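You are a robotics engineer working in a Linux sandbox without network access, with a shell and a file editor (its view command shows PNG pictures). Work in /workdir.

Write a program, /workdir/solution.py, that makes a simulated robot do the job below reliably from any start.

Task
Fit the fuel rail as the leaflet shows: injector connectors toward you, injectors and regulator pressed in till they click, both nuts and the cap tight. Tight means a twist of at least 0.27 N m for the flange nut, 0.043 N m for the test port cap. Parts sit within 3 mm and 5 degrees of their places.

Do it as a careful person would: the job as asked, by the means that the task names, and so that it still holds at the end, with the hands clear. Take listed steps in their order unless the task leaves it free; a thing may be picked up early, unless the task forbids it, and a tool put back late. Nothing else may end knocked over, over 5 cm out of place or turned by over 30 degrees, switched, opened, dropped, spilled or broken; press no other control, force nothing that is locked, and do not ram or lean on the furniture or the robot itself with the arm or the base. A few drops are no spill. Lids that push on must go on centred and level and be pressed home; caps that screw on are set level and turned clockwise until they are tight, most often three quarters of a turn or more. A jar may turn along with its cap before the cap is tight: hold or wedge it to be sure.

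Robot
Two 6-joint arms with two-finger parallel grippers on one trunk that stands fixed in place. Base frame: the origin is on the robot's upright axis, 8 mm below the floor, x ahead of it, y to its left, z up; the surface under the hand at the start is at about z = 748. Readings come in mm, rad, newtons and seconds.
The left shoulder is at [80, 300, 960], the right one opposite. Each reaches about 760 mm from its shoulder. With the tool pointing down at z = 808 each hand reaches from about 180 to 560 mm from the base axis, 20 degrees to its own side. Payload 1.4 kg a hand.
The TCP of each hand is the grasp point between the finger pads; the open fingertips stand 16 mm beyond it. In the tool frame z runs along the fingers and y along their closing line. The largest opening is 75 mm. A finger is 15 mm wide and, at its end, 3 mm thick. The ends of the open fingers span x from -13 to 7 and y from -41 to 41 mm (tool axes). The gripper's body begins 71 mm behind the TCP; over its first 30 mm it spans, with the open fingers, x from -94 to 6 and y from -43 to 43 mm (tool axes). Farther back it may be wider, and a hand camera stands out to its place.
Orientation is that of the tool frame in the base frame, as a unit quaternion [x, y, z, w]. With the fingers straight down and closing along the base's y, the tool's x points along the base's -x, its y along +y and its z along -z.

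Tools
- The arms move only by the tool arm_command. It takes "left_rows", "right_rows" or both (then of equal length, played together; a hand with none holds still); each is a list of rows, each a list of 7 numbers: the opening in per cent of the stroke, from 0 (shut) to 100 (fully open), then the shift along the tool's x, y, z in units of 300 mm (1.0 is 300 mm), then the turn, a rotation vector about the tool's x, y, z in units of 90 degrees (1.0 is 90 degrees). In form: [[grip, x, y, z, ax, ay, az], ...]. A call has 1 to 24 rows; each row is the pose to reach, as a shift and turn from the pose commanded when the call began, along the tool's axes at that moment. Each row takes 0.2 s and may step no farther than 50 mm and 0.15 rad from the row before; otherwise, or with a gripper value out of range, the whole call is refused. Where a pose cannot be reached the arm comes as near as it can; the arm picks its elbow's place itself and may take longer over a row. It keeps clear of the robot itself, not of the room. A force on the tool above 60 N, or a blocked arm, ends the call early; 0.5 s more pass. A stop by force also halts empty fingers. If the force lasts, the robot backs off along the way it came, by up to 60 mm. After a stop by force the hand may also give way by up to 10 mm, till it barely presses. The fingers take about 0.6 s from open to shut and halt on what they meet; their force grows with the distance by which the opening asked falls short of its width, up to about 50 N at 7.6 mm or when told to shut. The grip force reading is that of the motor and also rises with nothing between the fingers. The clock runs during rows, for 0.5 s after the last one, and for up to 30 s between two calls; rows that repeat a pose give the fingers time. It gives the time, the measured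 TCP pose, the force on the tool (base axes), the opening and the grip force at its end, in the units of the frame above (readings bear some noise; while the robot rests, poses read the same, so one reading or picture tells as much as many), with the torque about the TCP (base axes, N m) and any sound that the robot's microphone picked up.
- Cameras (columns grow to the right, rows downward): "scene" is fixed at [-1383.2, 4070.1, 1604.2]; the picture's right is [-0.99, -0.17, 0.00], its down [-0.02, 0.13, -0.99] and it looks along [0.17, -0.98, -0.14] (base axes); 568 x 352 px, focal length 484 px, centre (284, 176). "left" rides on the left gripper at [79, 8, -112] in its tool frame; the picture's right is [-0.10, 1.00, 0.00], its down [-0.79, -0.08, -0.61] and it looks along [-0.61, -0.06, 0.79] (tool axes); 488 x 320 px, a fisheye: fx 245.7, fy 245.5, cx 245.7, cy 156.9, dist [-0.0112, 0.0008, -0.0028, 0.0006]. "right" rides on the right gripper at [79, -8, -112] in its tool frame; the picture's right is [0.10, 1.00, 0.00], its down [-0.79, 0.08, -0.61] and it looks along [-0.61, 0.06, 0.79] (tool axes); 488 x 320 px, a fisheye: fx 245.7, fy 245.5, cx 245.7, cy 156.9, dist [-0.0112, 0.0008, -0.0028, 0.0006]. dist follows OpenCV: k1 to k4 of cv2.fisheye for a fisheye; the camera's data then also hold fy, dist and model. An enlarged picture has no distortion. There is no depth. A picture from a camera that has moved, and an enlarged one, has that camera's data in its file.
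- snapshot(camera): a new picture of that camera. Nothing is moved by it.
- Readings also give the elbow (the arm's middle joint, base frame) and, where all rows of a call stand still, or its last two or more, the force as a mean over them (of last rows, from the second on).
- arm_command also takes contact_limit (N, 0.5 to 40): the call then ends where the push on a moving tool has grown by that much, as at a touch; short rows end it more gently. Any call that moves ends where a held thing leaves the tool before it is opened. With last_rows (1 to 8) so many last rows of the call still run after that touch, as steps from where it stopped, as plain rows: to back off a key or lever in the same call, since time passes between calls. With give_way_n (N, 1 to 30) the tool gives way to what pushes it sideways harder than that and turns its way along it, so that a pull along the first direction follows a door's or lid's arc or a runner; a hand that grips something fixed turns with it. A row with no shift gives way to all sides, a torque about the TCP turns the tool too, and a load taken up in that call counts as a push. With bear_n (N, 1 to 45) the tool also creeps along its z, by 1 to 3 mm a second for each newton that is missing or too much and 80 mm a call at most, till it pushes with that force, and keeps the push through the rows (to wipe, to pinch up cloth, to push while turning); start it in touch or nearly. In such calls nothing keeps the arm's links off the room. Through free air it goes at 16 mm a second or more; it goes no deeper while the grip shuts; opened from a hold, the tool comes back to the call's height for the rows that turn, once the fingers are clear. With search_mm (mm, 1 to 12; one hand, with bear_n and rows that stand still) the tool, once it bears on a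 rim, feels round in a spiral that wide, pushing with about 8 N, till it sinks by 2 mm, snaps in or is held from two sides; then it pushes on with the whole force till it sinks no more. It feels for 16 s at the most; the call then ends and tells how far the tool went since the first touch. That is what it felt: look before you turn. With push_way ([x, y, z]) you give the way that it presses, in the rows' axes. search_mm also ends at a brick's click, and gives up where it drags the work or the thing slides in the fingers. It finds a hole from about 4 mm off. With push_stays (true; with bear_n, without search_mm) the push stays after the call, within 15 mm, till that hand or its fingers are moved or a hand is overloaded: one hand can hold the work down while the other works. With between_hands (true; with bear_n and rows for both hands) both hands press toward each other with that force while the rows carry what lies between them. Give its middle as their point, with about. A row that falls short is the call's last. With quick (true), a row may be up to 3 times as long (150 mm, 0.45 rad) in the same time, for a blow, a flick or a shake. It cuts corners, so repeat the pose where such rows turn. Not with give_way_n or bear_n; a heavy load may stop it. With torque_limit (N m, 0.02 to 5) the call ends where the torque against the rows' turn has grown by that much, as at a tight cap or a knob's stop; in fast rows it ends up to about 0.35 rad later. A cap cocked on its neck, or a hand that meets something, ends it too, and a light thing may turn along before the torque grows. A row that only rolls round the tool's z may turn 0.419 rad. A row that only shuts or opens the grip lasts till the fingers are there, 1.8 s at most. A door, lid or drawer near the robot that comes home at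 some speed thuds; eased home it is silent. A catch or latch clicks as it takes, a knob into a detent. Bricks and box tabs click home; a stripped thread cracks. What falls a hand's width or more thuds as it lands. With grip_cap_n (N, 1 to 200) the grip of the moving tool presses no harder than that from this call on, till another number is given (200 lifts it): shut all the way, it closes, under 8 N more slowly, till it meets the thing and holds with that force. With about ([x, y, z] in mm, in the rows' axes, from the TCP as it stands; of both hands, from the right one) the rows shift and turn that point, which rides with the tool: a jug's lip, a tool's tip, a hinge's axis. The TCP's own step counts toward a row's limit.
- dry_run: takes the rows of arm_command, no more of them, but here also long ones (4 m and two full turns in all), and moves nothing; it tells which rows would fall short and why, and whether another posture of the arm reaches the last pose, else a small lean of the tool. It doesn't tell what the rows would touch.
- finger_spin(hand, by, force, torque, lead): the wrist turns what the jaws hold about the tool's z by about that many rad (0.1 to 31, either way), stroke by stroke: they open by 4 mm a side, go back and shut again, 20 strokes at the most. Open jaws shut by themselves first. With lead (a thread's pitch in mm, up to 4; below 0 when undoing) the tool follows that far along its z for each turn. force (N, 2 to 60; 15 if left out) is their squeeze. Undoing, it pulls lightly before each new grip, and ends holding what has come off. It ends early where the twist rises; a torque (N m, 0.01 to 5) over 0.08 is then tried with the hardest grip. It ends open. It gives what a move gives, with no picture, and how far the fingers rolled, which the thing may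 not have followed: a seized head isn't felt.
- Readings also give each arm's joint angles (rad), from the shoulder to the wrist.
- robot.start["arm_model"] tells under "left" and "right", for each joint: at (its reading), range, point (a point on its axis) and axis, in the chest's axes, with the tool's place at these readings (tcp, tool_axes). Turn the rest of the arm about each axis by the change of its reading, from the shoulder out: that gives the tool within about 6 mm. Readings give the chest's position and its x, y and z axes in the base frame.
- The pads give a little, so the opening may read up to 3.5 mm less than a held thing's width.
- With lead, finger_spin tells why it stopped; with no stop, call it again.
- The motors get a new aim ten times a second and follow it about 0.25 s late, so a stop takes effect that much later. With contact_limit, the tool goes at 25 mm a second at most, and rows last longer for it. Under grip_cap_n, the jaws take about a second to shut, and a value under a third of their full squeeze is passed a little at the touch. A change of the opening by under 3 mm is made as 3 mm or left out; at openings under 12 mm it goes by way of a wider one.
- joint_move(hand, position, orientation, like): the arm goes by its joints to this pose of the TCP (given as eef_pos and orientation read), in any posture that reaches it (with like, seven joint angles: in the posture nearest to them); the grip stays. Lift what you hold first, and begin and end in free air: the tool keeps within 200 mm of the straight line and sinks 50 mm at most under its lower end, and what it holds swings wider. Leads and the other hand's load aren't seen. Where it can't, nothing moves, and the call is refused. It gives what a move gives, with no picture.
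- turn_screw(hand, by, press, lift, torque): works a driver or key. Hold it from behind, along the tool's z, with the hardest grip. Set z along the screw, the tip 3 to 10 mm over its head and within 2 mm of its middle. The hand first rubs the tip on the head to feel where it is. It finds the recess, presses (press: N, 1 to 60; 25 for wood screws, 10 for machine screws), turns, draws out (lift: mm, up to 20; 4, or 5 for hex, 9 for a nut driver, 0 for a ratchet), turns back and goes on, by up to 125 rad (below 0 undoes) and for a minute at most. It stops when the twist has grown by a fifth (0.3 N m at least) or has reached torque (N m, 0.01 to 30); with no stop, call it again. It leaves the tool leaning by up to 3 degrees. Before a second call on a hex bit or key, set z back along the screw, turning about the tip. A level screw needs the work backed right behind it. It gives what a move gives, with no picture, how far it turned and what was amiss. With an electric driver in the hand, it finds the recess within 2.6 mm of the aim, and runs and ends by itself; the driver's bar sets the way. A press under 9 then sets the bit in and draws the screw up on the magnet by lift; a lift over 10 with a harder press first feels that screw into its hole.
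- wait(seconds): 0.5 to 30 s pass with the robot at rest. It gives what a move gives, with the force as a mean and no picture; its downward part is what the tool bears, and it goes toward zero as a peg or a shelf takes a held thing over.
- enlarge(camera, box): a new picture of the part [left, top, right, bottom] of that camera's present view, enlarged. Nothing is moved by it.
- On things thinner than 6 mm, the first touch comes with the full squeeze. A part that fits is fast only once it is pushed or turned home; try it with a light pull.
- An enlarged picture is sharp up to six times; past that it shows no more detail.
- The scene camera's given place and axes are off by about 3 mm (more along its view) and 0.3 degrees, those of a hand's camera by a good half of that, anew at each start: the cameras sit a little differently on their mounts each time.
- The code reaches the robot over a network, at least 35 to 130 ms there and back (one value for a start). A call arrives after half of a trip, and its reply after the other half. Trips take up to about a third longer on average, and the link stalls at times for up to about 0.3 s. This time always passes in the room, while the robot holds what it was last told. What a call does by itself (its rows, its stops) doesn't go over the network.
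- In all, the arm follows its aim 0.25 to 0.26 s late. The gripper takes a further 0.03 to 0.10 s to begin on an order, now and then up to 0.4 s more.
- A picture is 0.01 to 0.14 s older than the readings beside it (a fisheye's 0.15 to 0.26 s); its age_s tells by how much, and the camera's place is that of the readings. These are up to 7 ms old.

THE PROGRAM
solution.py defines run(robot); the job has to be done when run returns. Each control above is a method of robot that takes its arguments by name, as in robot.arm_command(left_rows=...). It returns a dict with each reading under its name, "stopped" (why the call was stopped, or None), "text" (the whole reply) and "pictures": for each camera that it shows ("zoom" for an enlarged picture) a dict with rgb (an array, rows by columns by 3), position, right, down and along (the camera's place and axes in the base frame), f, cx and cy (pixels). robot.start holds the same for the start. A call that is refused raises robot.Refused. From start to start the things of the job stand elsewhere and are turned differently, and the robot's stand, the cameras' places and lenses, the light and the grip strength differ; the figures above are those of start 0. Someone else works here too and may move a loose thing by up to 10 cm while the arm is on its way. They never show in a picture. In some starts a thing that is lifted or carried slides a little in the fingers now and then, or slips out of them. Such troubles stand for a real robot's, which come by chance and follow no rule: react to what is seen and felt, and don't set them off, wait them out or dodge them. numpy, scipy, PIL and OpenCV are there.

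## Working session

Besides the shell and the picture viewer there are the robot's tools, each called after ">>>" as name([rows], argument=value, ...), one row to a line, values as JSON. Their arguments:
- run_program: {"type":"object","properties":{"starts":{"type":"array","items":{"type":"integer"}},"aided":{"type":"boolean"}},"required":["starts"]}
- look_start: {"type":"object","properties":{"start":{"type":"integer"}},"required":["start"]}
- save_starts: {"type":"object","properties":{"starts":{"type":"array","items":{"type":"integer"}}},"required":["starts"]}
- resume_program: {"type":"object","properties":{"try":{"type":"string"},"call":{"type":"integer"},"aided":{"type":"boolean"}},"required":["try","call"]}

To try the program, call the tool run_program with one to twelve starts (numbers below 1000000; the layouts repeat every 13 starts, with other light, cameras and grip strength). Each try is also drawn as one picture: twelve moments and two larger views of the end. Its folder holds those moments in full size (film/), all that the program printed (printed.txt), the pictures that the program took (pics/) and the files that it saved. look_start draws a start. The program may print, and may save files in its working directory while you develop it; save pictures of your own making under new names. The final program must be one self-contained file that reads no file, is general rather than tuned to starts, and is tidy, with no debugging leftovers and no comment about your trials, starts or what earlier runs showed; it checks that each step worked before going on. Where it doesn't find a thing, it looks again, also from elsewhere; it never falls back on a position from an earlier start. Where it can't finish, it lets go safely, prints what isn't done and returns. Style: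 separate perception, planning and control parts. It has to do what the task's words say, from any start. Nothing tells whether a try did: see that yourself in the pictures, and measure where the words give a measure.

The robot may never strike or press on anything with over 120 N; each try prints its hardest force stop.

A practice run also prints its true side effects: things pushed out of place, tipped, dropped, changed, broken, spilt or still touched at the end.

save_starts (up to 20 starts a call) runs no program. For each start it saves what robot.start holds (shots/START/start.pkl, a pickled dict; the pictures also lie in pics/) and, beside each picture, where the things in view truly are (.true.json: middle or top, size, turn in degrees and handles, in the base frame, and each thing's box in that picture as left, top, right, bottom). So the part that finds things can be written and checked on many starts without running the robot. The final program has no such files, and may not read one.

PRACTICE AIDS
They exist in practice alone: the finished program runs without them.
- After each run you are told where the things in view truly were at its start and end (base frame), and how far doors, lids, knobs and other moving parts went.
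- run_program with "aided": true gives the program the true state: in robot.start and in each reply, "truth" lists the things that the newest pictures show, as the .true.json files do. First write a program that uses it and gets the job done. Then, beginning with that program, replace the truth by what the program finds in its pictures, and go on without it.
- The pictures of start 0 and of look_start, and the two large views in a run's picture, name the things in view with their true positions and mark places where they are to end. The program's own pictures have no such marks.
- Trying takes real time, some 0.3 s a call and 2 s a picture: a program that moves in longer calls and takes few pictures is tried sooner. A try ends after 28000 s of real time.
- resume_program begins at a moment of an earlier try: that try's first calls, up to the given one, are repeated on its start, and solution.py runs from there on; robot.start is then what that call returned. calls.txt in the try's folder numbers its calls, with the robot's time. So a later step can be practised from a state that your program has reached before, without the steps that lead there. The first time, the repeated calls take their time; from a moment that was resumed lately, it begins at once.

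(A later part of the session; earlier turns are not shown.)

```bash
cd /workdir && cat src/h_grasping.py
```

```text
# Points of the pad, in the tool frame, that may be laid on a part's axis.
FRONT_CORNER, PAD_TIP, BACK_CORNER = (3.3, 0, 12.5), (1, 0, 12.5), (-2.8, 0, 12.3)
PAD_MIDDLE, PAD_DEEP = (0, 0, 10), (-2, 0, 5)
BACK_OFF, HOVER = 40.0, 14.0
SIDE_GAPS = (9.0, 6.0, 3.5)
ROUND = ('seal', 'spacer', 'nut', 'cap', 'regulator')
THREADED = ('nut', 'cap')


def pinches(kind):
    """Rows of place, axes (y along the closing line), width, pad points, greatest tilt and cost."""
    level, edge = np.eye(3), (FRONT_CORNER, PAD_TIP, BACK_CORNER)
    return {
        'seal': [(9.0 * Z, level, 23.8, None, 50, 0)],
        'nut': [(7.8 * Z, level, 14.0, None, 50, 0)],
        'cap': [(12 * Z, level, 14.4, None, 90, 0)],
        'spacer': [(18 * Z, level, 19.0, None, 90, 0)],
        'regulator': [(35.8 * Z, level, 34.2, None, 100, 0), (27.5 * Z, level, 39.6, (PAD_MIDDLE, PAD_DEEP), 150, 0.3),
                      (5.5 * Z, level, 12.8, edge, 180, 0.8)],
        'injector': [(z * Z, level, 22.4, (FRONT_CORNER, PAD_MIDDLE, BACK_CORNER), 165, cost)
                     for z, cost in ((25, 0.15), (31, 0.05), (40, 0), (51, 0.1))]
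        + [((-8.65, 0, 47.8), rot(2, np.pi / 2), 39.7, (PAD_MIDDLE, PAD_DEEP), 100, 0.1),
           (72 * Z, level, 15.6, (PAD_TIP,), 90, 2.5), (11 * Z, level, 12.8, edge, 180, 0.6),
           ((-21, 0, 47.8), rot(0, np.pi / 2), 13.8, edge, 180, 0.5), ((-21, 0, 47.8), level, 17.0, edge, 180, 0.3)],
        'rail': [((0, y, 24.5), rot(1, lean * DEG) @ rot(2, np.pi / 2), width, (pad,), 70, abs(y) / 60 + abs(lean) / 150)
                 for y in (-15, 0, 15) for lean, width, pad in ((0, 21.5, PAD_DEEP), (45, 24.3, PAD_MIDDLE),
                                                                (-45, 24.3, PAD_MIDDLE))],
    }[kind]


def tilted_grip(place, axes, pad, tilt, turns):
    """Tool poses that lay a pad point on a place, tilted about the closing line and turned about z."""
    pad = (1 + 3.3 * np.clip(np.sin(tilt), -1, 0.7), 0, 12.5) if pad is None else pad
    return pose(place, axes @ rot(2, turns) @ rot(1, np.pi - tilt)) @ pose(-np.array(pad))


class Grips:
    """The ways to hold a part: poses of the tool in its frame, [way, turn about a round part's axis]."""

    TURNS = np.arange(0, 360, 15) * DEG

    def __init__(self, tools, widths, costs):
        self.tools, self.widths, self.costs = np.array(tools), np.array(widths), np.array(costs)

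    @staticmethod
    @lru_cache(maxsize=None)
    def of(kind, scale):
        part, rows = make(kind, np.eye(4), scale), []
        for place, axes, width, pads, most, cost in pinches(kind):
            turns = Grips.TURNS if length(place[:2]) == 0 and kind != 'rail' else np.array([0, np.pi])
            fingers = hand_balls(width * scale + np.array([3, 12, 21])).reshape(-1, 4)
            for tilt in np.arange(-most, most + 1, 15 if most > 100 else 10 if most > 50 else 5) * DEG:
                for pad in pads or [None]:
                    tools = tilted_grip(scale * np.array(place), axes, pad, tilt, turns)
                    balls = placed(tools, fingers)
                    gaps = (part.distance(balls[..., :3].reshape(-1, 3)).reshape(len(tools), -1) - fingers[:, 3]).min(axis=1)
                    fault = cost + 0.15 * (pad in (FRONT_CORNER, BACK_CORNER))
                    ways = [tools][:int(gaps.min() > 1.3)] if kind in ROUND else tools[gaps > 1.3, None]
                    rows += [(way, width * scale, fault) for way in ways]
        return Grips(*zip(*rows))

    def with_held(self, tool, width, firm):
        """These ways and, as the last one, that in which the part is being held."""
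        way = pose(axes=rot(2, Grips.TURNS[:self.tools.shape[1]])) @ tool
        return Grips([*self.tools, way], [*self.widths, width], [*self.costs, 0 if firm else 1])


def padded_hand(opening):
    """The bulk of the hand, with more to spare the farther from the fingertips."""
    balls = hand_balls(opening)
    balls[..., 3] += 0.045 * (16 - balls[..., 2])
    return balls


def reach_cost(margin):
    return np.where(margin < JOINT_MARGIN, np.inf, 4 * np.maximum(0.2 - margin, 0))


def opened(tools, gap):
    """The poses for fingers that stand off by gap: drawn back so that the lower one keeps its height."""
    back = gap * np.minimum(np.abs(tools[..., 2, 1]) / np.maximum(-tools[..., 2, 2], 0.1), 1.2)
    return tools @ pose(-np.multiply.outer(back, Z))


def rate_stances(world, model, tools, widths, things, lift):
    """The cost of each tool pose, with its way in along the fingers and its way up, and its best opening."""
    def room_at(stops, rows, opening):
        room = np.full(len(rows), 6.0)
        for stop in stops:
            free = room > 0
            balls = arm_balls(model, model.solve(stop[rows[free]])[0], padded_hand(opening[free]))
            room[free] = np.minimum(room[free], world.clearance(balls, things, 6))
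        return room

    backed, lifted = tools @ pose(-BACK_OFF * Z), shifted(tools, lift * Z)
    base = reach_cost(model.solve(np.stack([tools, backed, lifted]))[1].min(axis=0))
    rows = np.flatnonzero(np.isfinite(base) & (place_of(backed)[:, 0] > 200))
    shut = room_at([tools, shifted(tools, lift / 2 * Z), lifted], rows, widths[rows])
    rows, shut = rows[shut > 0.3], shut[shut > 0.3]
    costs, openings = np.full(len(tools), np.inf), np.zeros(len(tools))
    for gap, squeeze in zip(SIDE_GAPS, (0, 0.15, 0.5)):
        stops = [opened(tools, gap), tools @ pose(-BACK_OFF / 2 * Z), backed]
        room = np.minimum(shut, room_at(stops, rows, widths[rows] + 2 * gap))
        cost = base[rows] + squeeze + np.where(room > 0.3, 0.3 * np.maximum(3 - room, 0), np.inf)
        better = cost < costs[rows]
        costs[rows[better]], openings[rows[better]] = cost[better], widths[rows[better]] + 2 * gap
        again = room < np.minimum(shut, 3)
        rows, shut = rows[again], shut[again]
    return costs, openings


def press_stance(world, model, start, spot, opening, things):
    """The cost, the tool pose and the point of the tool for pressing down on a spot with the fingertips."""
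    tilts = np.arange(-30, 61, 10) * DEG
    tips = np.repeat([(1 + 5 * np.sign(tilt), 0, 16) for tilt in tilts], 24, axis=0)
    tools = np.concatenate([tilted_grip(spot, np.eye(3), tip, tilt, np.arange(24) * np.pi / 12)
                            for tilt, tip in zip(tilts, tips[::24])])
    q, margins = model.solve(np.stack([tools, shifted(tools, 10 * Z), tools @ pose(-BACK_OFF * Z)]))
    room = world.clearance(arm_balls(model, q, padded_hand(opening)), things, 8).min(axis=0)
    costs = (reach_cost(margins.min(axis=0)) + np.where(room > 1, 0.1 * (8 - room), np.inf)
             + 0.5 * model.kinematics.sag(q[0]) + travel_length(start, q[0]) / 2000)
    return costs.min(), tools[costs.argmin()], tips[costs.argmin()]


class Crank:
    """A hand's swing about an upright thread: the tool's first pose from the part's foot, and the clockwise span."""

    ANGLES = np.arange(48) * 7.5 * DEG

    def __init__(self, world, model, part, seat, held=None):
        """Begins with the held grip, if one is given; else with the grip that allows the widest swing."""
        self.opening = pinches(part.kind)[0][2] * part.scale + 13
        grips = Grips.of(part.kind, round(part.scale, 3)).tools[:, :1] if held is None else held[None, None]
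        tools = pose(axes=rot(2, -self.ANGLES)) @ grips
        stops = [shifted(tools, place_of(seat.frame)), shifted(tools, part.place),
                 shifted(tools, part.place) @ pose(-BACK_OFF / 2 * Z)]
        q, margins = model.solve(np.stack(stops))
        room = world.clearance(arm_balls(model, q, padded_hand(self.opening)), world.without(part), 4).min(axis=0)
        ease = np.minimum((margins.min(axis=0) - JOINT_MARGIN) / 0.15, room / 4)
        ease = np.minimum.accumulate([np.roll(ease, -steps, axis=1) for steps in range(17)], axis=0)
        spans = self.ANGLES[(ease[1:] > 0).sum(axis=0)]
        merits = spans + 0.3 * np.clip(ease[[0, 8]], 0, 1).mean(axis=0) - 0.5 * axis_of(tools)[..., 2]
        best = np.unravel_index(merits.argmax() if held is None else 0, merits.shape)
        self.grip, self.span, self.merit = tools[best], spans[best], merits[best]

    def tools(self, foot, angles=0.0, lead=0.0):
        """The tool's poses at these angles, going down by lead for each turn."""
        return pose(foot - np.multiply.outer(angles * lead / (2 * np.pi), Z), rot(2, -angles)) @ self.grip


def lying_injector(side):
    """The pose of an injector that lies on one side with its middle over the origin."""
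    return pose((-40, 0, 11.2), rot(1, np.pi / 2) @ rot(2, side * 95.5 * DEG))


def flat_spots(world, part, radius):
    """Free, level places between and on the things; all that lies between them is table."""
    others = world.without(part)
    feet = np.vstack([thing.point(rectangle(*(0.8 * thing.shape.size * side for side in (-0.5, 0.5)), 0)
                                  + thing.shape.middle)[:, :2] for thing in others])
    sides = ConvexHull(feet).equations
    spots = level_grid((260, -600), (620, 600), 12, 0)
    spots = world.ground(spots[(spots[:, :2] @ sides[:, :2].T + sides[:, 2]).max(axis=1) < 0])
    rims = world.ground((spots[:, None] + ring_points(radius, [0], 8)).reshape(-1, 3)).reshape(len(spots), 8, 3)
    spots = spots[(np.abs(rims[..., 2] - spots[:, 2:]).max(axis=1) < 1.5) & (world.manifold.distance(spots) > 3)]
    room = np.min([thing.distance(spots + 30 * Z, 100) for thing in others if 'block' not in thing.kind], axis=0)
    for block in world.of_kind('seal block', 'parts block'):
        bumps = [thing.place for thing in load_of(block)]
        holes = block.point(INJECTOR_HOLES if block.kind == 'seal block' else [REGULATOR_HOLE])
        room = np.minimum(room, length(spots[:, None] - np.vstack([bumps, holes] if radius < 30 else bumps)).min(axis=1) + 8)
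    spots, room = spots[room > radius + 18], room[room > radius + 18]
    return spots[summits(spots, np.minimum(room, radius + 50) / 150 + 3 - length(spots[:, :2] - (360, 0)) / 300, 85, 12)]


class Berth:
    """A pose at which a part may be set down, at a fee; it goes by depth into or onto its host."""

    def __init__(self, frame, fee=0.0, host=None, depth=0.0):
        self.frame, self.fee, self.host, self.depth = frame, fee, host, depth

    @property
    def mouth(self):
        return place_of(self.frame) + self.depth * Z

    def holds(self, part):
        """Whether the part is in this berth, however far it is turned or pushed home."""
        offset = part.place - place_of(self.frame)
        return self.depth > 0 and length(offset[:2]) < 5 and -5 < offset[2] < self.depth and axis_of(part.frame)[2] > 0.94


def stations(world, part, seat):
    """Berths at which a part may be put down to be taken up anew."""
    scale, yaws = world.scale, pose(axes=rot(2, np.arange(12) * np.pi / 6))

    def lying(rests, fee):
        return [Berth(pose(spot) @ yaw @ pose(scale * place_of(rest), axes_of(rest)), fee)
                for spot in flat_spots(world, part, 34) for rest in rests for yaw in yaws]

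    def empty(place):
        return all(length((thing.place - place)[:2]) > 25 for thing in world.of_kind(part.kind) if thing is not part)

    if part.kind == 'injector':
        holes = [(block, block.point(hole - NOZZLE * Z), 0.9) for block in world.of_kind('seal block')
                 for hole in INJECTOR_HOLES]
        holes += [(world.manifold, place, 0.4 if length(place - place_of(seat.frame)) > 5 else -0.4)
                  for place in world.manifold.point(SEATS['injector'])]
        return lying([lying_injector(side) for side in (-1, 1)], 0.1) + [
            Berth(pose(place) @ yaw, fee, host, seat.depth) for host, place, fee in holes if empty(place) for yaw in yaws]
    if part.kind == 'regulator':
        return lying([pose((-27.5, 0, 19.8), rot(1, np.pi / 2))], 1.0) + [
            Berth(pose(block.point(REGULATOR_HOLE - SPIGOT * Z)), 0.3, block, seat.depth)
            for block in world.of_kind('parts block')]
    if part.kind == 'rail':
        return [Berth(part.frame @ yaws[6], 0.5)]
    return [Berth(pose(spot) @ yaw, 0.1) for spot in flat_spots(world, part, 15) for yaw in yaws[:1 + (part.kind == 'nut')]]


class Hop:
    """One arm takes a part up in one grip and sets it down at a berth."""

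    def __init__(self, side, width, firm, take, put, berth):
        self.side, self.width, self.firm, self.berth = side, width, firm, berth
        (self.take_grip, self.take_opening), (self.put_grip, self.put_opening) = take, put


class Relay:
    """Finds the cheapest chain of hops that brings a part to its seat.

    Costs are first guessed from reach alone, and worked out only for the places of the best chain.
    """

    def __init__(self, world, models, part, seat, held=None):
        """held: the side, the tool's pose in the part's frame, the width and firmness, if the part is in a hand."""
        self.world, self.models, self.part, self.held = world, models, part, held
        self.grips = Grips.of(part.kind, round(part.scale, 3))
        if held:
            self.grips = self.grips.with_held(*held[1:])
        self.berths, self.rated = [], {}
        self.costs = {side: np.zeros((0, len(self.grips.costs))) for side in models}
        self._add([Berth(part.frame, depth=10), seat])
        for side in models if held else ():
            self.costs[side][0], self.rated[side, 0] = np.inf, np.zeros((2, len(self.grips.costs)), int)
            self.costs[side][0, -1] = 0 if side == held[0] else np.inf

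    def _guess(self, side, frame):
        tools = frame @ self.grips.tools
        costs = np.full(tools.shape[:2], np.inf)
        fair = (axis_of(tools)[..., 2] < 0.1) & (length(place_of(tools) - self.models[side].kinematics.base) < 790)
        fair[fair] = (placed(tools[fair], BODY_BALLS) @ [0, 0, 1, -1]).min(axis=-1) > self.world.table + 5
        tilt = angle_between(axis_of(tools[fair]), -Z)
        costs[fair] = (reach_cost(self.models[side].solve(tools[fair])[1]) + 0.3 * tilt ** 2
                       + 0.6 * np.abs(axis_of(tools[fair], 1)[:, 2]))
        return costs

    def _add(self, berths):
        self.berths += berths
        for side, costs in self.costs.items():
            self.costs[side] = np.vstack([costs] + [self._guess(side, berth.frame).min(axis=1) for berth in berths])

    def _rate(self, side, place):
        frame, model = self.berths[place].frame, self.models[side]
        costs = self._guess(side, frame)
        openings = np.zeros(costs.shape)
        ways, turns = np.nonzero(np.isfinite(costs))
        tools = frame @ self.grips.tools[ways, turns]
        exact, openings[ways, turns] = rate_stances(self.world, model, tools, self.grips.widths[ways],
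                                                    self.world.without(self.part), self.berths[place].depth + HOVER)
        q, margins = model.solve(tools)
        pressed = place == 1 and self.part.kind in ('injector', 'regulator')
        costs[ways, turns] += exact - reach_cost(margins) + 0.2 * pressed * model.kinematics.sag(q)
        if self.part.kind == 'nut' and place == 0:
            costs[:, np.arange(len(Grips.TURNS)) % 4 > 0] = np.inf
        if self.part.kind in THREADED and place == 1:
            stroke = np.cumprod([np.roll(costs, turns, axis=1) < 1.5 for turns in range(1, 9)], axis=0)
            costs += np.tensordot([0.6, 0.4, 0.3, 0.2, 0.05, 0.05, 0.05, 0.05], 1 - stroke, 1)
        best = costs.argmin(axis=1)
        self.costs[side][place] = costs.min(axis=1)
        self.rated[side, place] = best, openings[np.arange(len(best)), best]

    def _chain(self):
        """The cheapest chain by the present costs, as rows of side, way, place and next place."""
        fees = np.array([berth.fee for berth in self.berths])
        to_go = np.full(len(fees), np.inf)
        to_go[1] = 0
        steps = {}
        for _ in range(5):
            for side, costs in self.costs.items():
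                onward = costs + (to_go + fees)[:, None]
                onward[0] = np.inf
                goals = onward.argmin(axis=0)
                total = 1 + costs + onward.min(axis=0) + self.grips.costs
                ways, least = total.argmin(axis=1), total.min(axis=1)
                for place in np.flatnonzero(least < to_go):
                    to_go[place], steps[place] = least[place], (side, ways[place], place, goals[ways[place]])
        chain = [steps[0]] if 0 in steps else []
        while chain and chain[-1][3] in steps:
            chain.append(steps[chain[-1][3]])
        return to_go[0], chain

    def _search(self):
        while True:
            cost, chain = self._chain()
            unrated = [(side, place) for side, _, *places in chain for place in places if (side, place) not in self.rated]
            if not unrated:
                return cost, chain
            self._rate(*min(unrated, key=lambda pair: pair[1]))

    def _stance(self, side, way, place):
        turns, openings = self.rated[side, place]
        return self.grips.tools[way, turns[way]], openings[way]

    def plan(self, good_enough=2.2):
        """The cost and the hops; none if there is no chain."""
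        cost, chain = self._search()
        if cost > good_enough:
            self._add(stations(self.world, self.part, self.berths[1]))
            cost, chain = self._search()
        return cost, [Hop(side, self.grips.widths[way], self.grips.costs[way] < 1, self._stance(side, way, place),
                          self._stance(side, way, goal), self.berths[goal])
                      for side, way, place, goal in chain]
```

```bash
cd /workdir && cat src/i_control.py src/j_survey.py
```

```text
# =============================================================================
# Control
# =============================================================================

WEIGHTS = {'seal': 0, 'injector': 0.7, 'spacer': 0, 'rail': 3.5, 'nut': 0, 'cap': 0, 'regulator': 0.9}


class Setback(Exception):
    """A step didn't work; the job looks again and tries once more."""


def eased(total):
    """Progress from 0 to 1 after each row, for a way of total full-speed rows."""
    count = 1
    while True:
        rows = np.arange(count)
        speeds = np.minimum(np.minimum(0.45 * (rows + 1), 0.1 * 2.0 ** np.minimum(rows[::-1], 5)), 1)
        if speeds.sum() >= total:
            return np.cumsum(speeds) / speeds.sum()
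        count += 1


class Arm:
    """Moves one arm to true poses in spite of its soft joints and their friction.

    Each joint trails its command by a dead band, on the side given by its last motion;
    the command leads by as much.  The upright joint also has play that its reading doesn't show.
    Rows count from the robot's last command, which isn't told: a Kalman filter keeps track of it,
    and of how far the joints droop in the present posture.
    """

    DEAD_BAND = np.array([0.06, 0.29, 0.14, 0.48, 0.45, 0.48]) * DEG
    PLAY = np.array([0.16, 0, 0, 0, 0, 0]) * DEG
    REVERSALS = np.array([[0.1], [0.35]]) * DEG    # travel after which a joint is led, and surely trails
    DROOP = np.array([0.03, 0.07, 0.07, 0.15, 0.3, 0.2]) * DEG
    READING_NOISE = np.r_[[0.0005] * 6, [0.15] * 3, [0.0008] * 3]

    def __init__(self, robot, side):
        self.robot, self.side, self.kinematics = robot, side, Kinematics(side)
        self.lens, self.column = robot.start['pictures'][side], None
        self._read(robot.start)
        camera = pose(self.lens['position'], rotation(rotation_vector(
            np.column_stack([self.lens[axis] for axis in ('right', 'down', 'along')]))))
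        self.model = ArmModel(self.kinematics, self.q, inverse(self.kinematics.forward(self.q)) @ camera)
        self.asked, self.load = FULL_OPENING, None
        self._lose_command()

    def _lose_command(self):
        self.command, self.doubt = self.kinematics.forward(self.reading), block_diag(spread(4, 1), np.diag(self.DROOP ** 2))
        self.pushing, self.droop = np.zeros(6), np.zeros(6)
        self.relax()

    def relax(self):
        """Lets the next rows begin from where the arm is, with no push."""
        self.intended, self.called, self.ways = self.q, self.q, np.zeros((2, 6))

    def _read(self, reply):
        side, sign = self.side, self.kinematics.sign
        angles = reply[side + '_joint angles']
        q = np.array([-sign * angles[0], angles[1], angles[3] - np.pi / 2, angles[4],
                      sign * (angles[5] - np.pi / 2), -sign * angles[6]])
        read = pose(reply[side + '_eef_pos'], Rotation.from_quat(reply[side + '_orientation']).as_matrix())
        system = np.vstack([np.eye(6), self.kinematics.jacobian(q)]) / self.READING_NOISE[:, None]
        misses = np.r_[np.zeros(6), difference(read, self.kinematics.forward(q))] / self.READING_NOISE
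        self.reading = q + np.linalg.lstsq(system, misses, rcond=None)[0]
        self.q = np.clip(self.reading if self.column is None else self.column,
                         self.reading - self.PLAY, self.reading + self.PLAY)
        self.column = self.q[0]
        self.width, self.text = reply[side + '_width'], reply['text']
        self.force = np.array(reply.get(side + '_mean force', reply[side + '_force']))
        self.torque = np.array(reply[side + '_wrist_torque'])

    @property
    def tool(self):
        return self.model.tool(self.q)

    @property
    def intended_tool(self):
        return self.model.tool(self.intended)

    @property
    def camera(self):
        return self.model.camera(self.q)

    @property
    def hand(self):
        return Thing('hand', hand_shape(round(self.width)), self.tool)

    @property
    def held(self):
        """The part in the hand, where it is now."""
        return self.load.part.at(self.tool @ self.load.frame)

    def shortfall(self, point=ORIGIN):
        """From where a point of the tool is to where it was meant to be."""
        return carry(self.intended_tool, point) - carry(self.tool, point)

    def preload(self, q, wrench, point):
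        """By how much the joints must be led for a point of the tool to push (N) and twist (N mm) so."""
        jacobian = lever(axes_of(self.model.tool(q)) @ point) @ self.kinematics.jacobian(q + self.model.offsets)
        return wrench @ jacobian / self.kinematics.STIFFNESS

    def _lead(self, q, preload):
        """The pose to command so that the joints go on to q."""
        ways = np.clip(self.ways + (q - self.intended) / self.REVERSALS, -1, 1)
        if ways[0, 0] * self.ways[0, 0] < 0:
            self.column = self.intended[0] + self.q[0] - self.called[0]
        self.ways, self.intended, self.pushing = ways, q, preload
        return self.kinematics.forward(q + ways[0] * (self.DEAD_BAND + self.PLAY) + preload + self.droop)

    def _send(self, commands, openings, options):
        steps = inverse(self.command) @ commands
        rows = np.column_stack([100 * openings / FULL_OPENING, place_of(steps) / 300,
                                rotation_vector(axes_of(steps)) / (np.pi / 2)])
        try:
            reply = self.robot.arm_command(**{self.side + '_rows': rows.round(7).tolist()}, **options)
        except self.robot.Refused as refusal:
            self.relax()
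            raise Setback(f'the {self.side} arm refused: {refusal}') from refusal
        self._read(reply)
        carried = block_diag(lever(place_of(commands[-1]) - place_of(self.command)), np.eye(6))
        self.command, self.asked = commands[-1], openings[-1]
        self.doubt = carried @ self.doubt @ carried.T + block_diag(spread(0.1, 0.03), np.diag(self.DROOP ** 2) / 16)
        if reply['stopped'] or 'out of reach' in self.text:
            self._lose_command()
            raise Setback(f'the {self.side} arm was stopped: {reply["stopped"] or "out of reach"}')

    def _track_command(self):
        """Corrects the believed command by where the free arm has come to rest."""
        to_joints = np.linalg.inv(self.kinematics.jacobian(self.reading))
        noise = (to_joints @ spread(0.46, 0.134) @ to_joints.T
                 + np.diag((0.06 * DEG) ** 2 + (self.DEAD_BAND * (1 - np.abs(self.ways[1]))) ** 2))
        effect = np.hstack([to_joints, -np.eye(6)])
        gain = self.doubt @ effect.T @ np.linalg.inv(effect @ self.doubt @ effect.T + noise)
        step = gain @ (self.reading - self.intended - self.ways[0] * self.PLAY)
        self.command, self.droop = nudged(self.command, step[:6]), self.droop + step[6:]
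        self.doubt = self.doubt - gain @ effect @ self.doubt

    def guess_droop(self, q):
        """Begins anew with the droop, from the weight of the load in that posture."""
        weight = self.load and WEIGHTS[self.load.part.kind] * self.load.part.scale ** 3
        self.droop = self.preload(q, np.r_[weight * Z, ORIGIN], self.load.middle) if weight else np.zeros(6)
        self.doubt = block_diag(self.doubt[:6, :6], np.diag(self.DROOP ** 2) + np.outer(self.droop, self.droop) / 6)

    def play(self, path, openings=None, preloads=0.0, free=True, **options):
        """Runs through rows of joint readings, with the fingers' openings and the joints' preloads.

        free tells that the hand ends without touching anything.
        """
        openings = np.broadcast_to(self.asked if openings is None else openings, len(path))
        preloads, heard = np.broadcast_to(preloads, np.shape(path)), ''
        ramp = np.linspace(self.pushing, preloads[0], int(travel_length(self.pushing, preloads[0]) / 12) + 1)[1:]
        path, preloads = np.vstack([self.intended] * len(ramp) + [path]), np.vstack([ramp, preloads])
        openings = np.r_[[self.asked] * len(ramp), openings]
        for rows in np.array_split(np.arange(len(path)), -(-len(path) // 24)):
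            self.called = self.intended
            self._send(np.array([self._lead(path[row], preloads[row]) for row in rows]), openings[rows], options)
            heard += self.text
        self.text = heard
        if free:
            self._track_command()

    def _paced(self, path, pace):
        """Rows along a finely sampled path, of at most pace mm or its equal in turning."""
        steps = difference(*(self.kinematics.forward(part) for part in (path[1:], path[:-1])))
        cost = np.maximum(length(steps[:, :3]), 340 * length(steps[:, 3:])) / pace
        progress = np.r_[0, np.cumsum(cost + 1e-9)]
        marks = eased(progress[-1]) * progress[-1]
        return np.column_stack([np.interp(marks, progress, joint) for joint in path.T])

    def travel(self, route, opening=None, pace=33.0):
        """Goes by the joints through free air; the fingers take the opening halfway."""
        self.relax()
        self.guess_droop(route[-1])
        legs = [self._paced(np.linspace(a, b, 30), pace) for a, b in zip([self.intended, *route], route)]
        rows = np.vstack(legs + [route[-1]])
        arriving = travel_length(rows, route[-1]) < 1.5 * travel_length(rows, self.intended) + 1e-6
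        self.play(rows, np.where(arriving, self.asked if opening is None else opening, self.asked))

    def rows(self, tools, pace):
        path, margin = self.model.solve(tools)
        if margin[1:].min() < min(0.012, margin[0]):
            raise Setback(f'the {self.side} arm cannot reach there')
        return self._paced(path, pace)

    def line(self, goal, pace=8.0, point=ORIGIN):
        """Rows that take a point of the tool on a straight line to where it is at the goal pose."""
        start = self.intended_tool @ pose(point)
        steps = np.linspace(0, 1, 16)[:, None] * difference(goal @ pose(point), start)
        return self.rows(nudged(start, steps) @ pose(-point), pace)

    def glide(self, goal, opening=None, pace=8.0, point=ORIGIN, free=True):
        self.relax()
        rows = self.line(goal, pace, point)
        self.play(np.vstack([rows, rows[-1]]), opening, free=free)

    def push(self, force, point):
        """Builds up a push by a point of the tool, toward where the tool is meant to be."""
        self.play([self.intended] * 2, None, self.preload(self.intended, np.r_[force, ORIGIN], point), free=False)

    def grip(self, opening, **options):
        self._send(np.array([self.command] * 3), np.full(3, float(opening)), options)

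    def shut(self, squeeze, width):
        """Shuts the fingers with a squeeze in N; gently shut, they need a second call to come within the width."""
        self.grip(0, grip_cap_n=squeeze)
        if self.width > width:
            self.grip(0)

    def blank_picture(self, data):
        return Picture(data, self.camera, self.hand)

    def look(self, points=None, margin=6.0):
        """A picture of all that the camera sees, or one enlarged on the points with a margin in mm."""
        if points is None:
            return self.blank_picture(self.robot.snapshot(camera=self.side)['pictures'][self.side])
        view = self.blank_picture(self.lens)
        pixels = np.clip(view.project(points), 0, view.size)
        low, high = pixels.min(axis=0), pixels.max(axis=0)
        half = (high - low) / 2 + margin * view.focal / length(points - view.eye).min()
        half = np.minimum(np.maximum(half.max(), 38), view.size / 2)
        middle = np.clip((low + high) / 2, half, view.size - half)
        box = [int(round(value)) for value in (*(middle - half), *(middle + half))]
        return self.blank_picture(self.robot.enlarge(camera=self.side, box=box)['pictures']['zoom'])
# =============================================================================
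# The job
# =============================================================================

LANDMARKS = np.array([(0, y, BOSS_TOP + 1) for y in BOSS_Y] + [(STUD_X, y, STUD_TOP + 1) for y in STUD_Y]
                     + [(x, y, 58.5) for x in (-32, 100) for y in (-170, 0, 170)]
                     + [(-64, y, 7) for y in (-200, 0, 200)])
STOCK = {'seal block': 1, 'parts block': 1, 'driver': 1, 'leaflet': 1, 'rail': 1, 'injector': 4, 'regulator': 1}


class Station:
    """The two arms and what they know of the table: moves them about and makes them look."""

    def __init__(self, robot):
        self.arms = {side: Arm(robot, side) for side in ('left', 'right')}
        self.world = World()
        self.calibration = Calibration({side: arm.model for side, arm in self.arms.items()})
        self.album = []

    @staticmethod
    def parking(arm):
        return np.array([0.45 * arm.kinematics.sign, 0.0, 0.0, 1.35, 0, 0])

    def other(self, arm):
        return next(other for other in self.arms.values() if other is not arm)

    def bystanders(self, arm, *left_out):
        """All but the left out things and the arm's own load; also the other arm, if it is at work."""
        other = self.other(arm)
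        things = self.world.without(*left_out, *(each.load.part for each in (arm, other) if each.load))
        if other.load:
            things += [other.hand, arm_as_thing(other.model, other.q, BODY_BALLS, 25)]
            things += [other.held] * all(other.load.part is not thing for thing in left_out)
        return things

    def router(self, arm, opening=FULL_OPENING):
        balls = hand_balls(opening)
        if arm.load:
            balls = np.vstack([hand_balls(arm.width), arm.load.part.at(arm.load.frame).balls()])
        return Router(self.world, arm.model, self.bystanders(arm), balls)

    def move(self, arm, q, opening=FULL_OPENING):
        route = self.router(arm, arm.asked).route(arm.intended, q, self.router(arm, opening))
        if route is None:
            raise Setback(f'the {arm.side} arm finds no way')
        arm.travel(route, None if arm.load else opening)
        arm.model.local = ORIGIN

    def park(self, arm):
        if travel_length(arm.q, self.parking(arm)) > 20:
            self.move(arm, self.parking(arm))

    def go(self, arm, q, opening=FULL_OPENING):
        """Takes an arm through free air, and an empty hand to the opening; an idle arm first makes way."""
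        if not self.other(arm).load:
            self.park(self.other(arm))
        self.move(arm, q, opening)

    def gauge_camera(self, arm):
        views = []
        for opening in (14, 40, FULL_OPENING):
            arm.grip(opening)
            tips = carry(arm.tool, [(x, y * (opening / 2 + 14), z) for x, z in ((6, -35), (-25, 0), (6, 16))
                                    for y in (-1, 1)])
            views.append((arm.look(tips), arm.width))
        match = fit_mount(arm.model, arm.q, views)
        note('mount', views=views, match=match, mount=arm.model.mount, side=arm.side, q=arm.q)  #dev
        return match

    def sight_manifold(self, arm):
        pictures = [arm.look()]
        self.album.append((arm, arm.q, pictures[0]))
        if self.calibration.count(arm.side):
            pictures.append(arm.look(self.world.manifold.point(LANDMARKS), 15))
        found = self.calibration.sight(arm.side, arm.q, pictures)
        self.world.manifold = self.calibration.manifold
        dbg('sight', arm.side, found, arm.model.errors[:6] / DEG, arm.model.errors[6:12])  #dev
        note('sight', side=arm.side, q=arm.q, pictures=pictures, found=found, sighting=self.calibration.sightings[-1:])  #dev
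        return found

    def calibrate(self, arm):
        sign = arm.kinematics.sign
        for q in ([-0.6, 0.35, -0.37, 1.4, 0, -0.3], [-0.8, 0.45, -0.5, 1.4, 0, -0.35], [-0.3, 0.25, -0.2, 1.35, 0, -0.2]):
            arm.travel([np.array(q) * [sign, 1, 1, 1, sign, sign]])
            if self.gauge_camera(arm) and self.sight_manifold(arm):
                break
        else:
            raise Setback('the manifold is not to be seen')
        self.world.things = [make('unknown', self.world.manifold.frame, 1.0)]
        cameras = [arm.model.camera(arm.q)]
        for _ in range(12):
            if self.calibration.count(arm.side) >= 8:
                break
            q, _ = plan_view(self.router(arm), arm.q, self.world.manifold.point(LANDMARKS), (270, 340, 420), cameras)
            self.go(arm, q)
            cameras.append(arm.model.camera(arm.q))
            self.sight_manifold(arm)
        self.park(arm)

    def pictures(self):
        for arm, q, picture in self.album:
            picture.repose(arm.model.camera(q))
        return [picture for _, _, picture in self.album]

    def view(self, points, distances, earlier=(), steepness=0.0, arms=None):
        """Takes the best placed arm to where its camera sees the points, and returns that arm."""
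        options = []
        for arm in arms or self.arms.values():
            found = plan_view(self.router(arm), arm.intended, points, distances, earlier, steepness)
            if found:
                options.append((found[1] + 0.4 * (travel_length(arm.q, self.parking(arm)) > 20), arm, found[0]))
        if not options:
            raise Setback('there is no view of that place')
        _, arm, q = max(options, key=lambda option: option[0])
        self.go(arm, q)
        return arm

    def table_points(self, step, centre=ORIGIN, radius=np.inf):
        """A grid on what the arms can reach of the table."""
        points = level_grid((215, -700), (820, 700), step, self.world.table)
        reach = np.min([length(points - arm.kinematics.base) for arm in self.arms.values()], axis=0)
        near = (reach < 800) & (length((points - centre)[:, :2]) < radius)
        return self.world.ground(points[near & (self.world.manifold.local(points)[:, 0] < 240)])

    def cover(self, points, pictures, times):
        """Adds pictures until each point shows in so many of them, as far as that can be done."""
        things = self.world.solids()
        points = points[np.all([thing.distance(points) > 6 for thing in things], axis=0)]

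        def shown(picture):
            return picture.sees(points, things) & (length(points - picture.eye) < 470)

        counts = sum(map(shown, pictures), np.zeros(len(points), int))
        while (counts < times).any():
            left = points[counts < times]
            seed = left[np.argmax((length(left[:, None] - left) < 130).sum(axis=1))]
            patch = (length(points - seed) < 130) & (counts < times)
            earlier = [picture.camera for picture in pictures if picture.sees(seed[None], things)[0]]
            try:
                arm = self.view(points[patch][::patch.sum() // 20 + 1], (260, 330, 400), earlier, 0.5)
                pictures.append(arm.look())
                gained = shown(pictures[-1])
            except Setback:
                gained = np.zeros(len(points), bool)
            dbg('patch', seed, patch.sum(), len(left), gained[patch].sum())  #dev
            counts += gained + times * patch * (gained[patch].sum() < max(4, 0.2 * patch.sum()))
        return pictures

    def inspect(self, kind, spot):
        """Looks closely from several sides; the part of that kind at the spot, or None."""
        world, pictures, merit = self.world, [], 0.0
        size = SHAPES[kind].size.max() * world.scale
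        points = spot + ring_points(0.15 * size, (0, 0.1 * size), 6)
        while len(pictures) < 2 or 0.3 < merit < 0.62 and len(pictures) < 4:
            try:
                arm = self.view(points, (220, 280, 340), [picture.camera for picture in pictures], 1.2)
            except Setback:
                break
            pictures.append(arm.look(points, 0.55 * size + 8))
            fit, merit = (pose_injector(spot, pictures, world.scale, world.solids()) if kind == 'injector'
                          else pose_round(kind, spot, pictures, world.scale, world.solids()))
            seated = length((world.manifold.point(SEATS[kind]) - fit.thing.place)[:, :2]).min() < 6
            merit *= world.clearance(fit.thing.balls(), [world.manifold][int(seated):] + world.of_kind(kind)) > -9
            dbg('inspect', kind, spot, arm.side, merit, fit.match, fit.count)  #dev
            note('inspect', kind=kind, spot=spot, pictures=pictures, thing=fit.thing, merit=merit, others=world.solids())  #dev
        return world.rested(fit.thing) if merit > 0.46 else None

    def spots(self, kind, pictures, centre, radius):
        """Where a part of that kind may be, the likeliest first."""
        world = self.world
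        if kind == 'injector':
            spots = green_spots(pictures, world.table, world.solids(), 4)
            return spots[length((spots - centre)[:, :2]) < radius]
        size = SHAPES[kind].size * world.scale
        places = self.table_points(size[0] / 9, centre, radius)
        colour = 'brass' if kind in ('regulator', 'nut') else 'dark'
        return round_spots(pictures, places + 0.45 * size.min() * Z, size[0] / 2, colour, world.solids(), 4)

    def hunt(self, kind, pictures, tried, centre=ORIGIN, radius=np.inf):
        """Finds one more part of that kind in the pictures and adds it to the world."""
        for spot in self.spots(kind, pictures, centre, radius):
            if all(length(spot - other) > 15 for other in tried):
                tried.append(spot)
                thing = self.inspect(kind, spot)
                if thing:
                    self.world.things.append(thing)
                    return thing
        return None

    def seek(self, kind, near=None):
        """Looks for a lost part round about a place, then all over the table; returns a list with it, or an empty one."""
        world, pictures, tried = self.world, [], []
        areas = [(near, 140, 2), (near, 140, 4), (ORIGIN, np.inf, 2), (ORIGIN, np.inf, 4)]
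        for centre, radius, times in areas[2 * (near is None):]:
            self.cover(self.table_points(25, centre, radius) + 16 * Z, pictures, times)
            if kind == 'rail':
                part = find_standing(kind, pictures, world.manifold, world.solids())
                world.things += filter(None, [part])
            else:
                part = self.hunt(kind, pictures, tried, centre, radius)
            if part:
                return [part]
        return []

    def survey(self):
        """Finds all that is on the table, with more pictures for as long as something is missing."""
        world, pictures = self.world, self.pictures()
        for times in (1, 3, 5):
            self.cover(self.table_points(25) + 16 * Z, pictures, times)
            for kind in ('seal block', 'parts block', 'rail', 'driver', 'leaflet'):
                if not world.of_kind(kind):
                    others = [world.manifold] + world.of_kind('seal block', 'parts block')
                    thing = find_standing(kind, pictures, world.manifold, others)
                    world.things += [thing, *load_of(thing)] if thing else []
            if world.of_kind('driver') and world.of_kind('leaflet'):
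                world.of_kind('unknown')[0].frame = world.manifold.frame @ pose((150, 0, -90))
            tried = []
            while len(world.of_kind('injector')) < 4 and self.hunt('injector', pictures, tried):
                pass
            for block in world.of_kind('parts block'):
                upright = make('regulator', pose(block.point(REGULATOR_HOLE - SPIGOT * Z)), world.scale)
                views = best_views(pictures, upright.middle[None], world.solids(), 5)
                if not world.of_kind('regulator') and views and settle([upright], views, world.solids())[1] > 0.4:
                    world.things += filter(None, [self.inspect('regulator', upright.middle)])
            if not world.of_kind('regulator'):
                self.hunt('regulator', pictures, [])
            missing = [kind for kind, count in STOCK.items() if len(world.of_kind(kind)) < count]
            dbg('missing', missing, len(pictures))  #dev
            if not missing:
                break
        self.album = []
        world.things = world.solids()[1:]
        return missing
```

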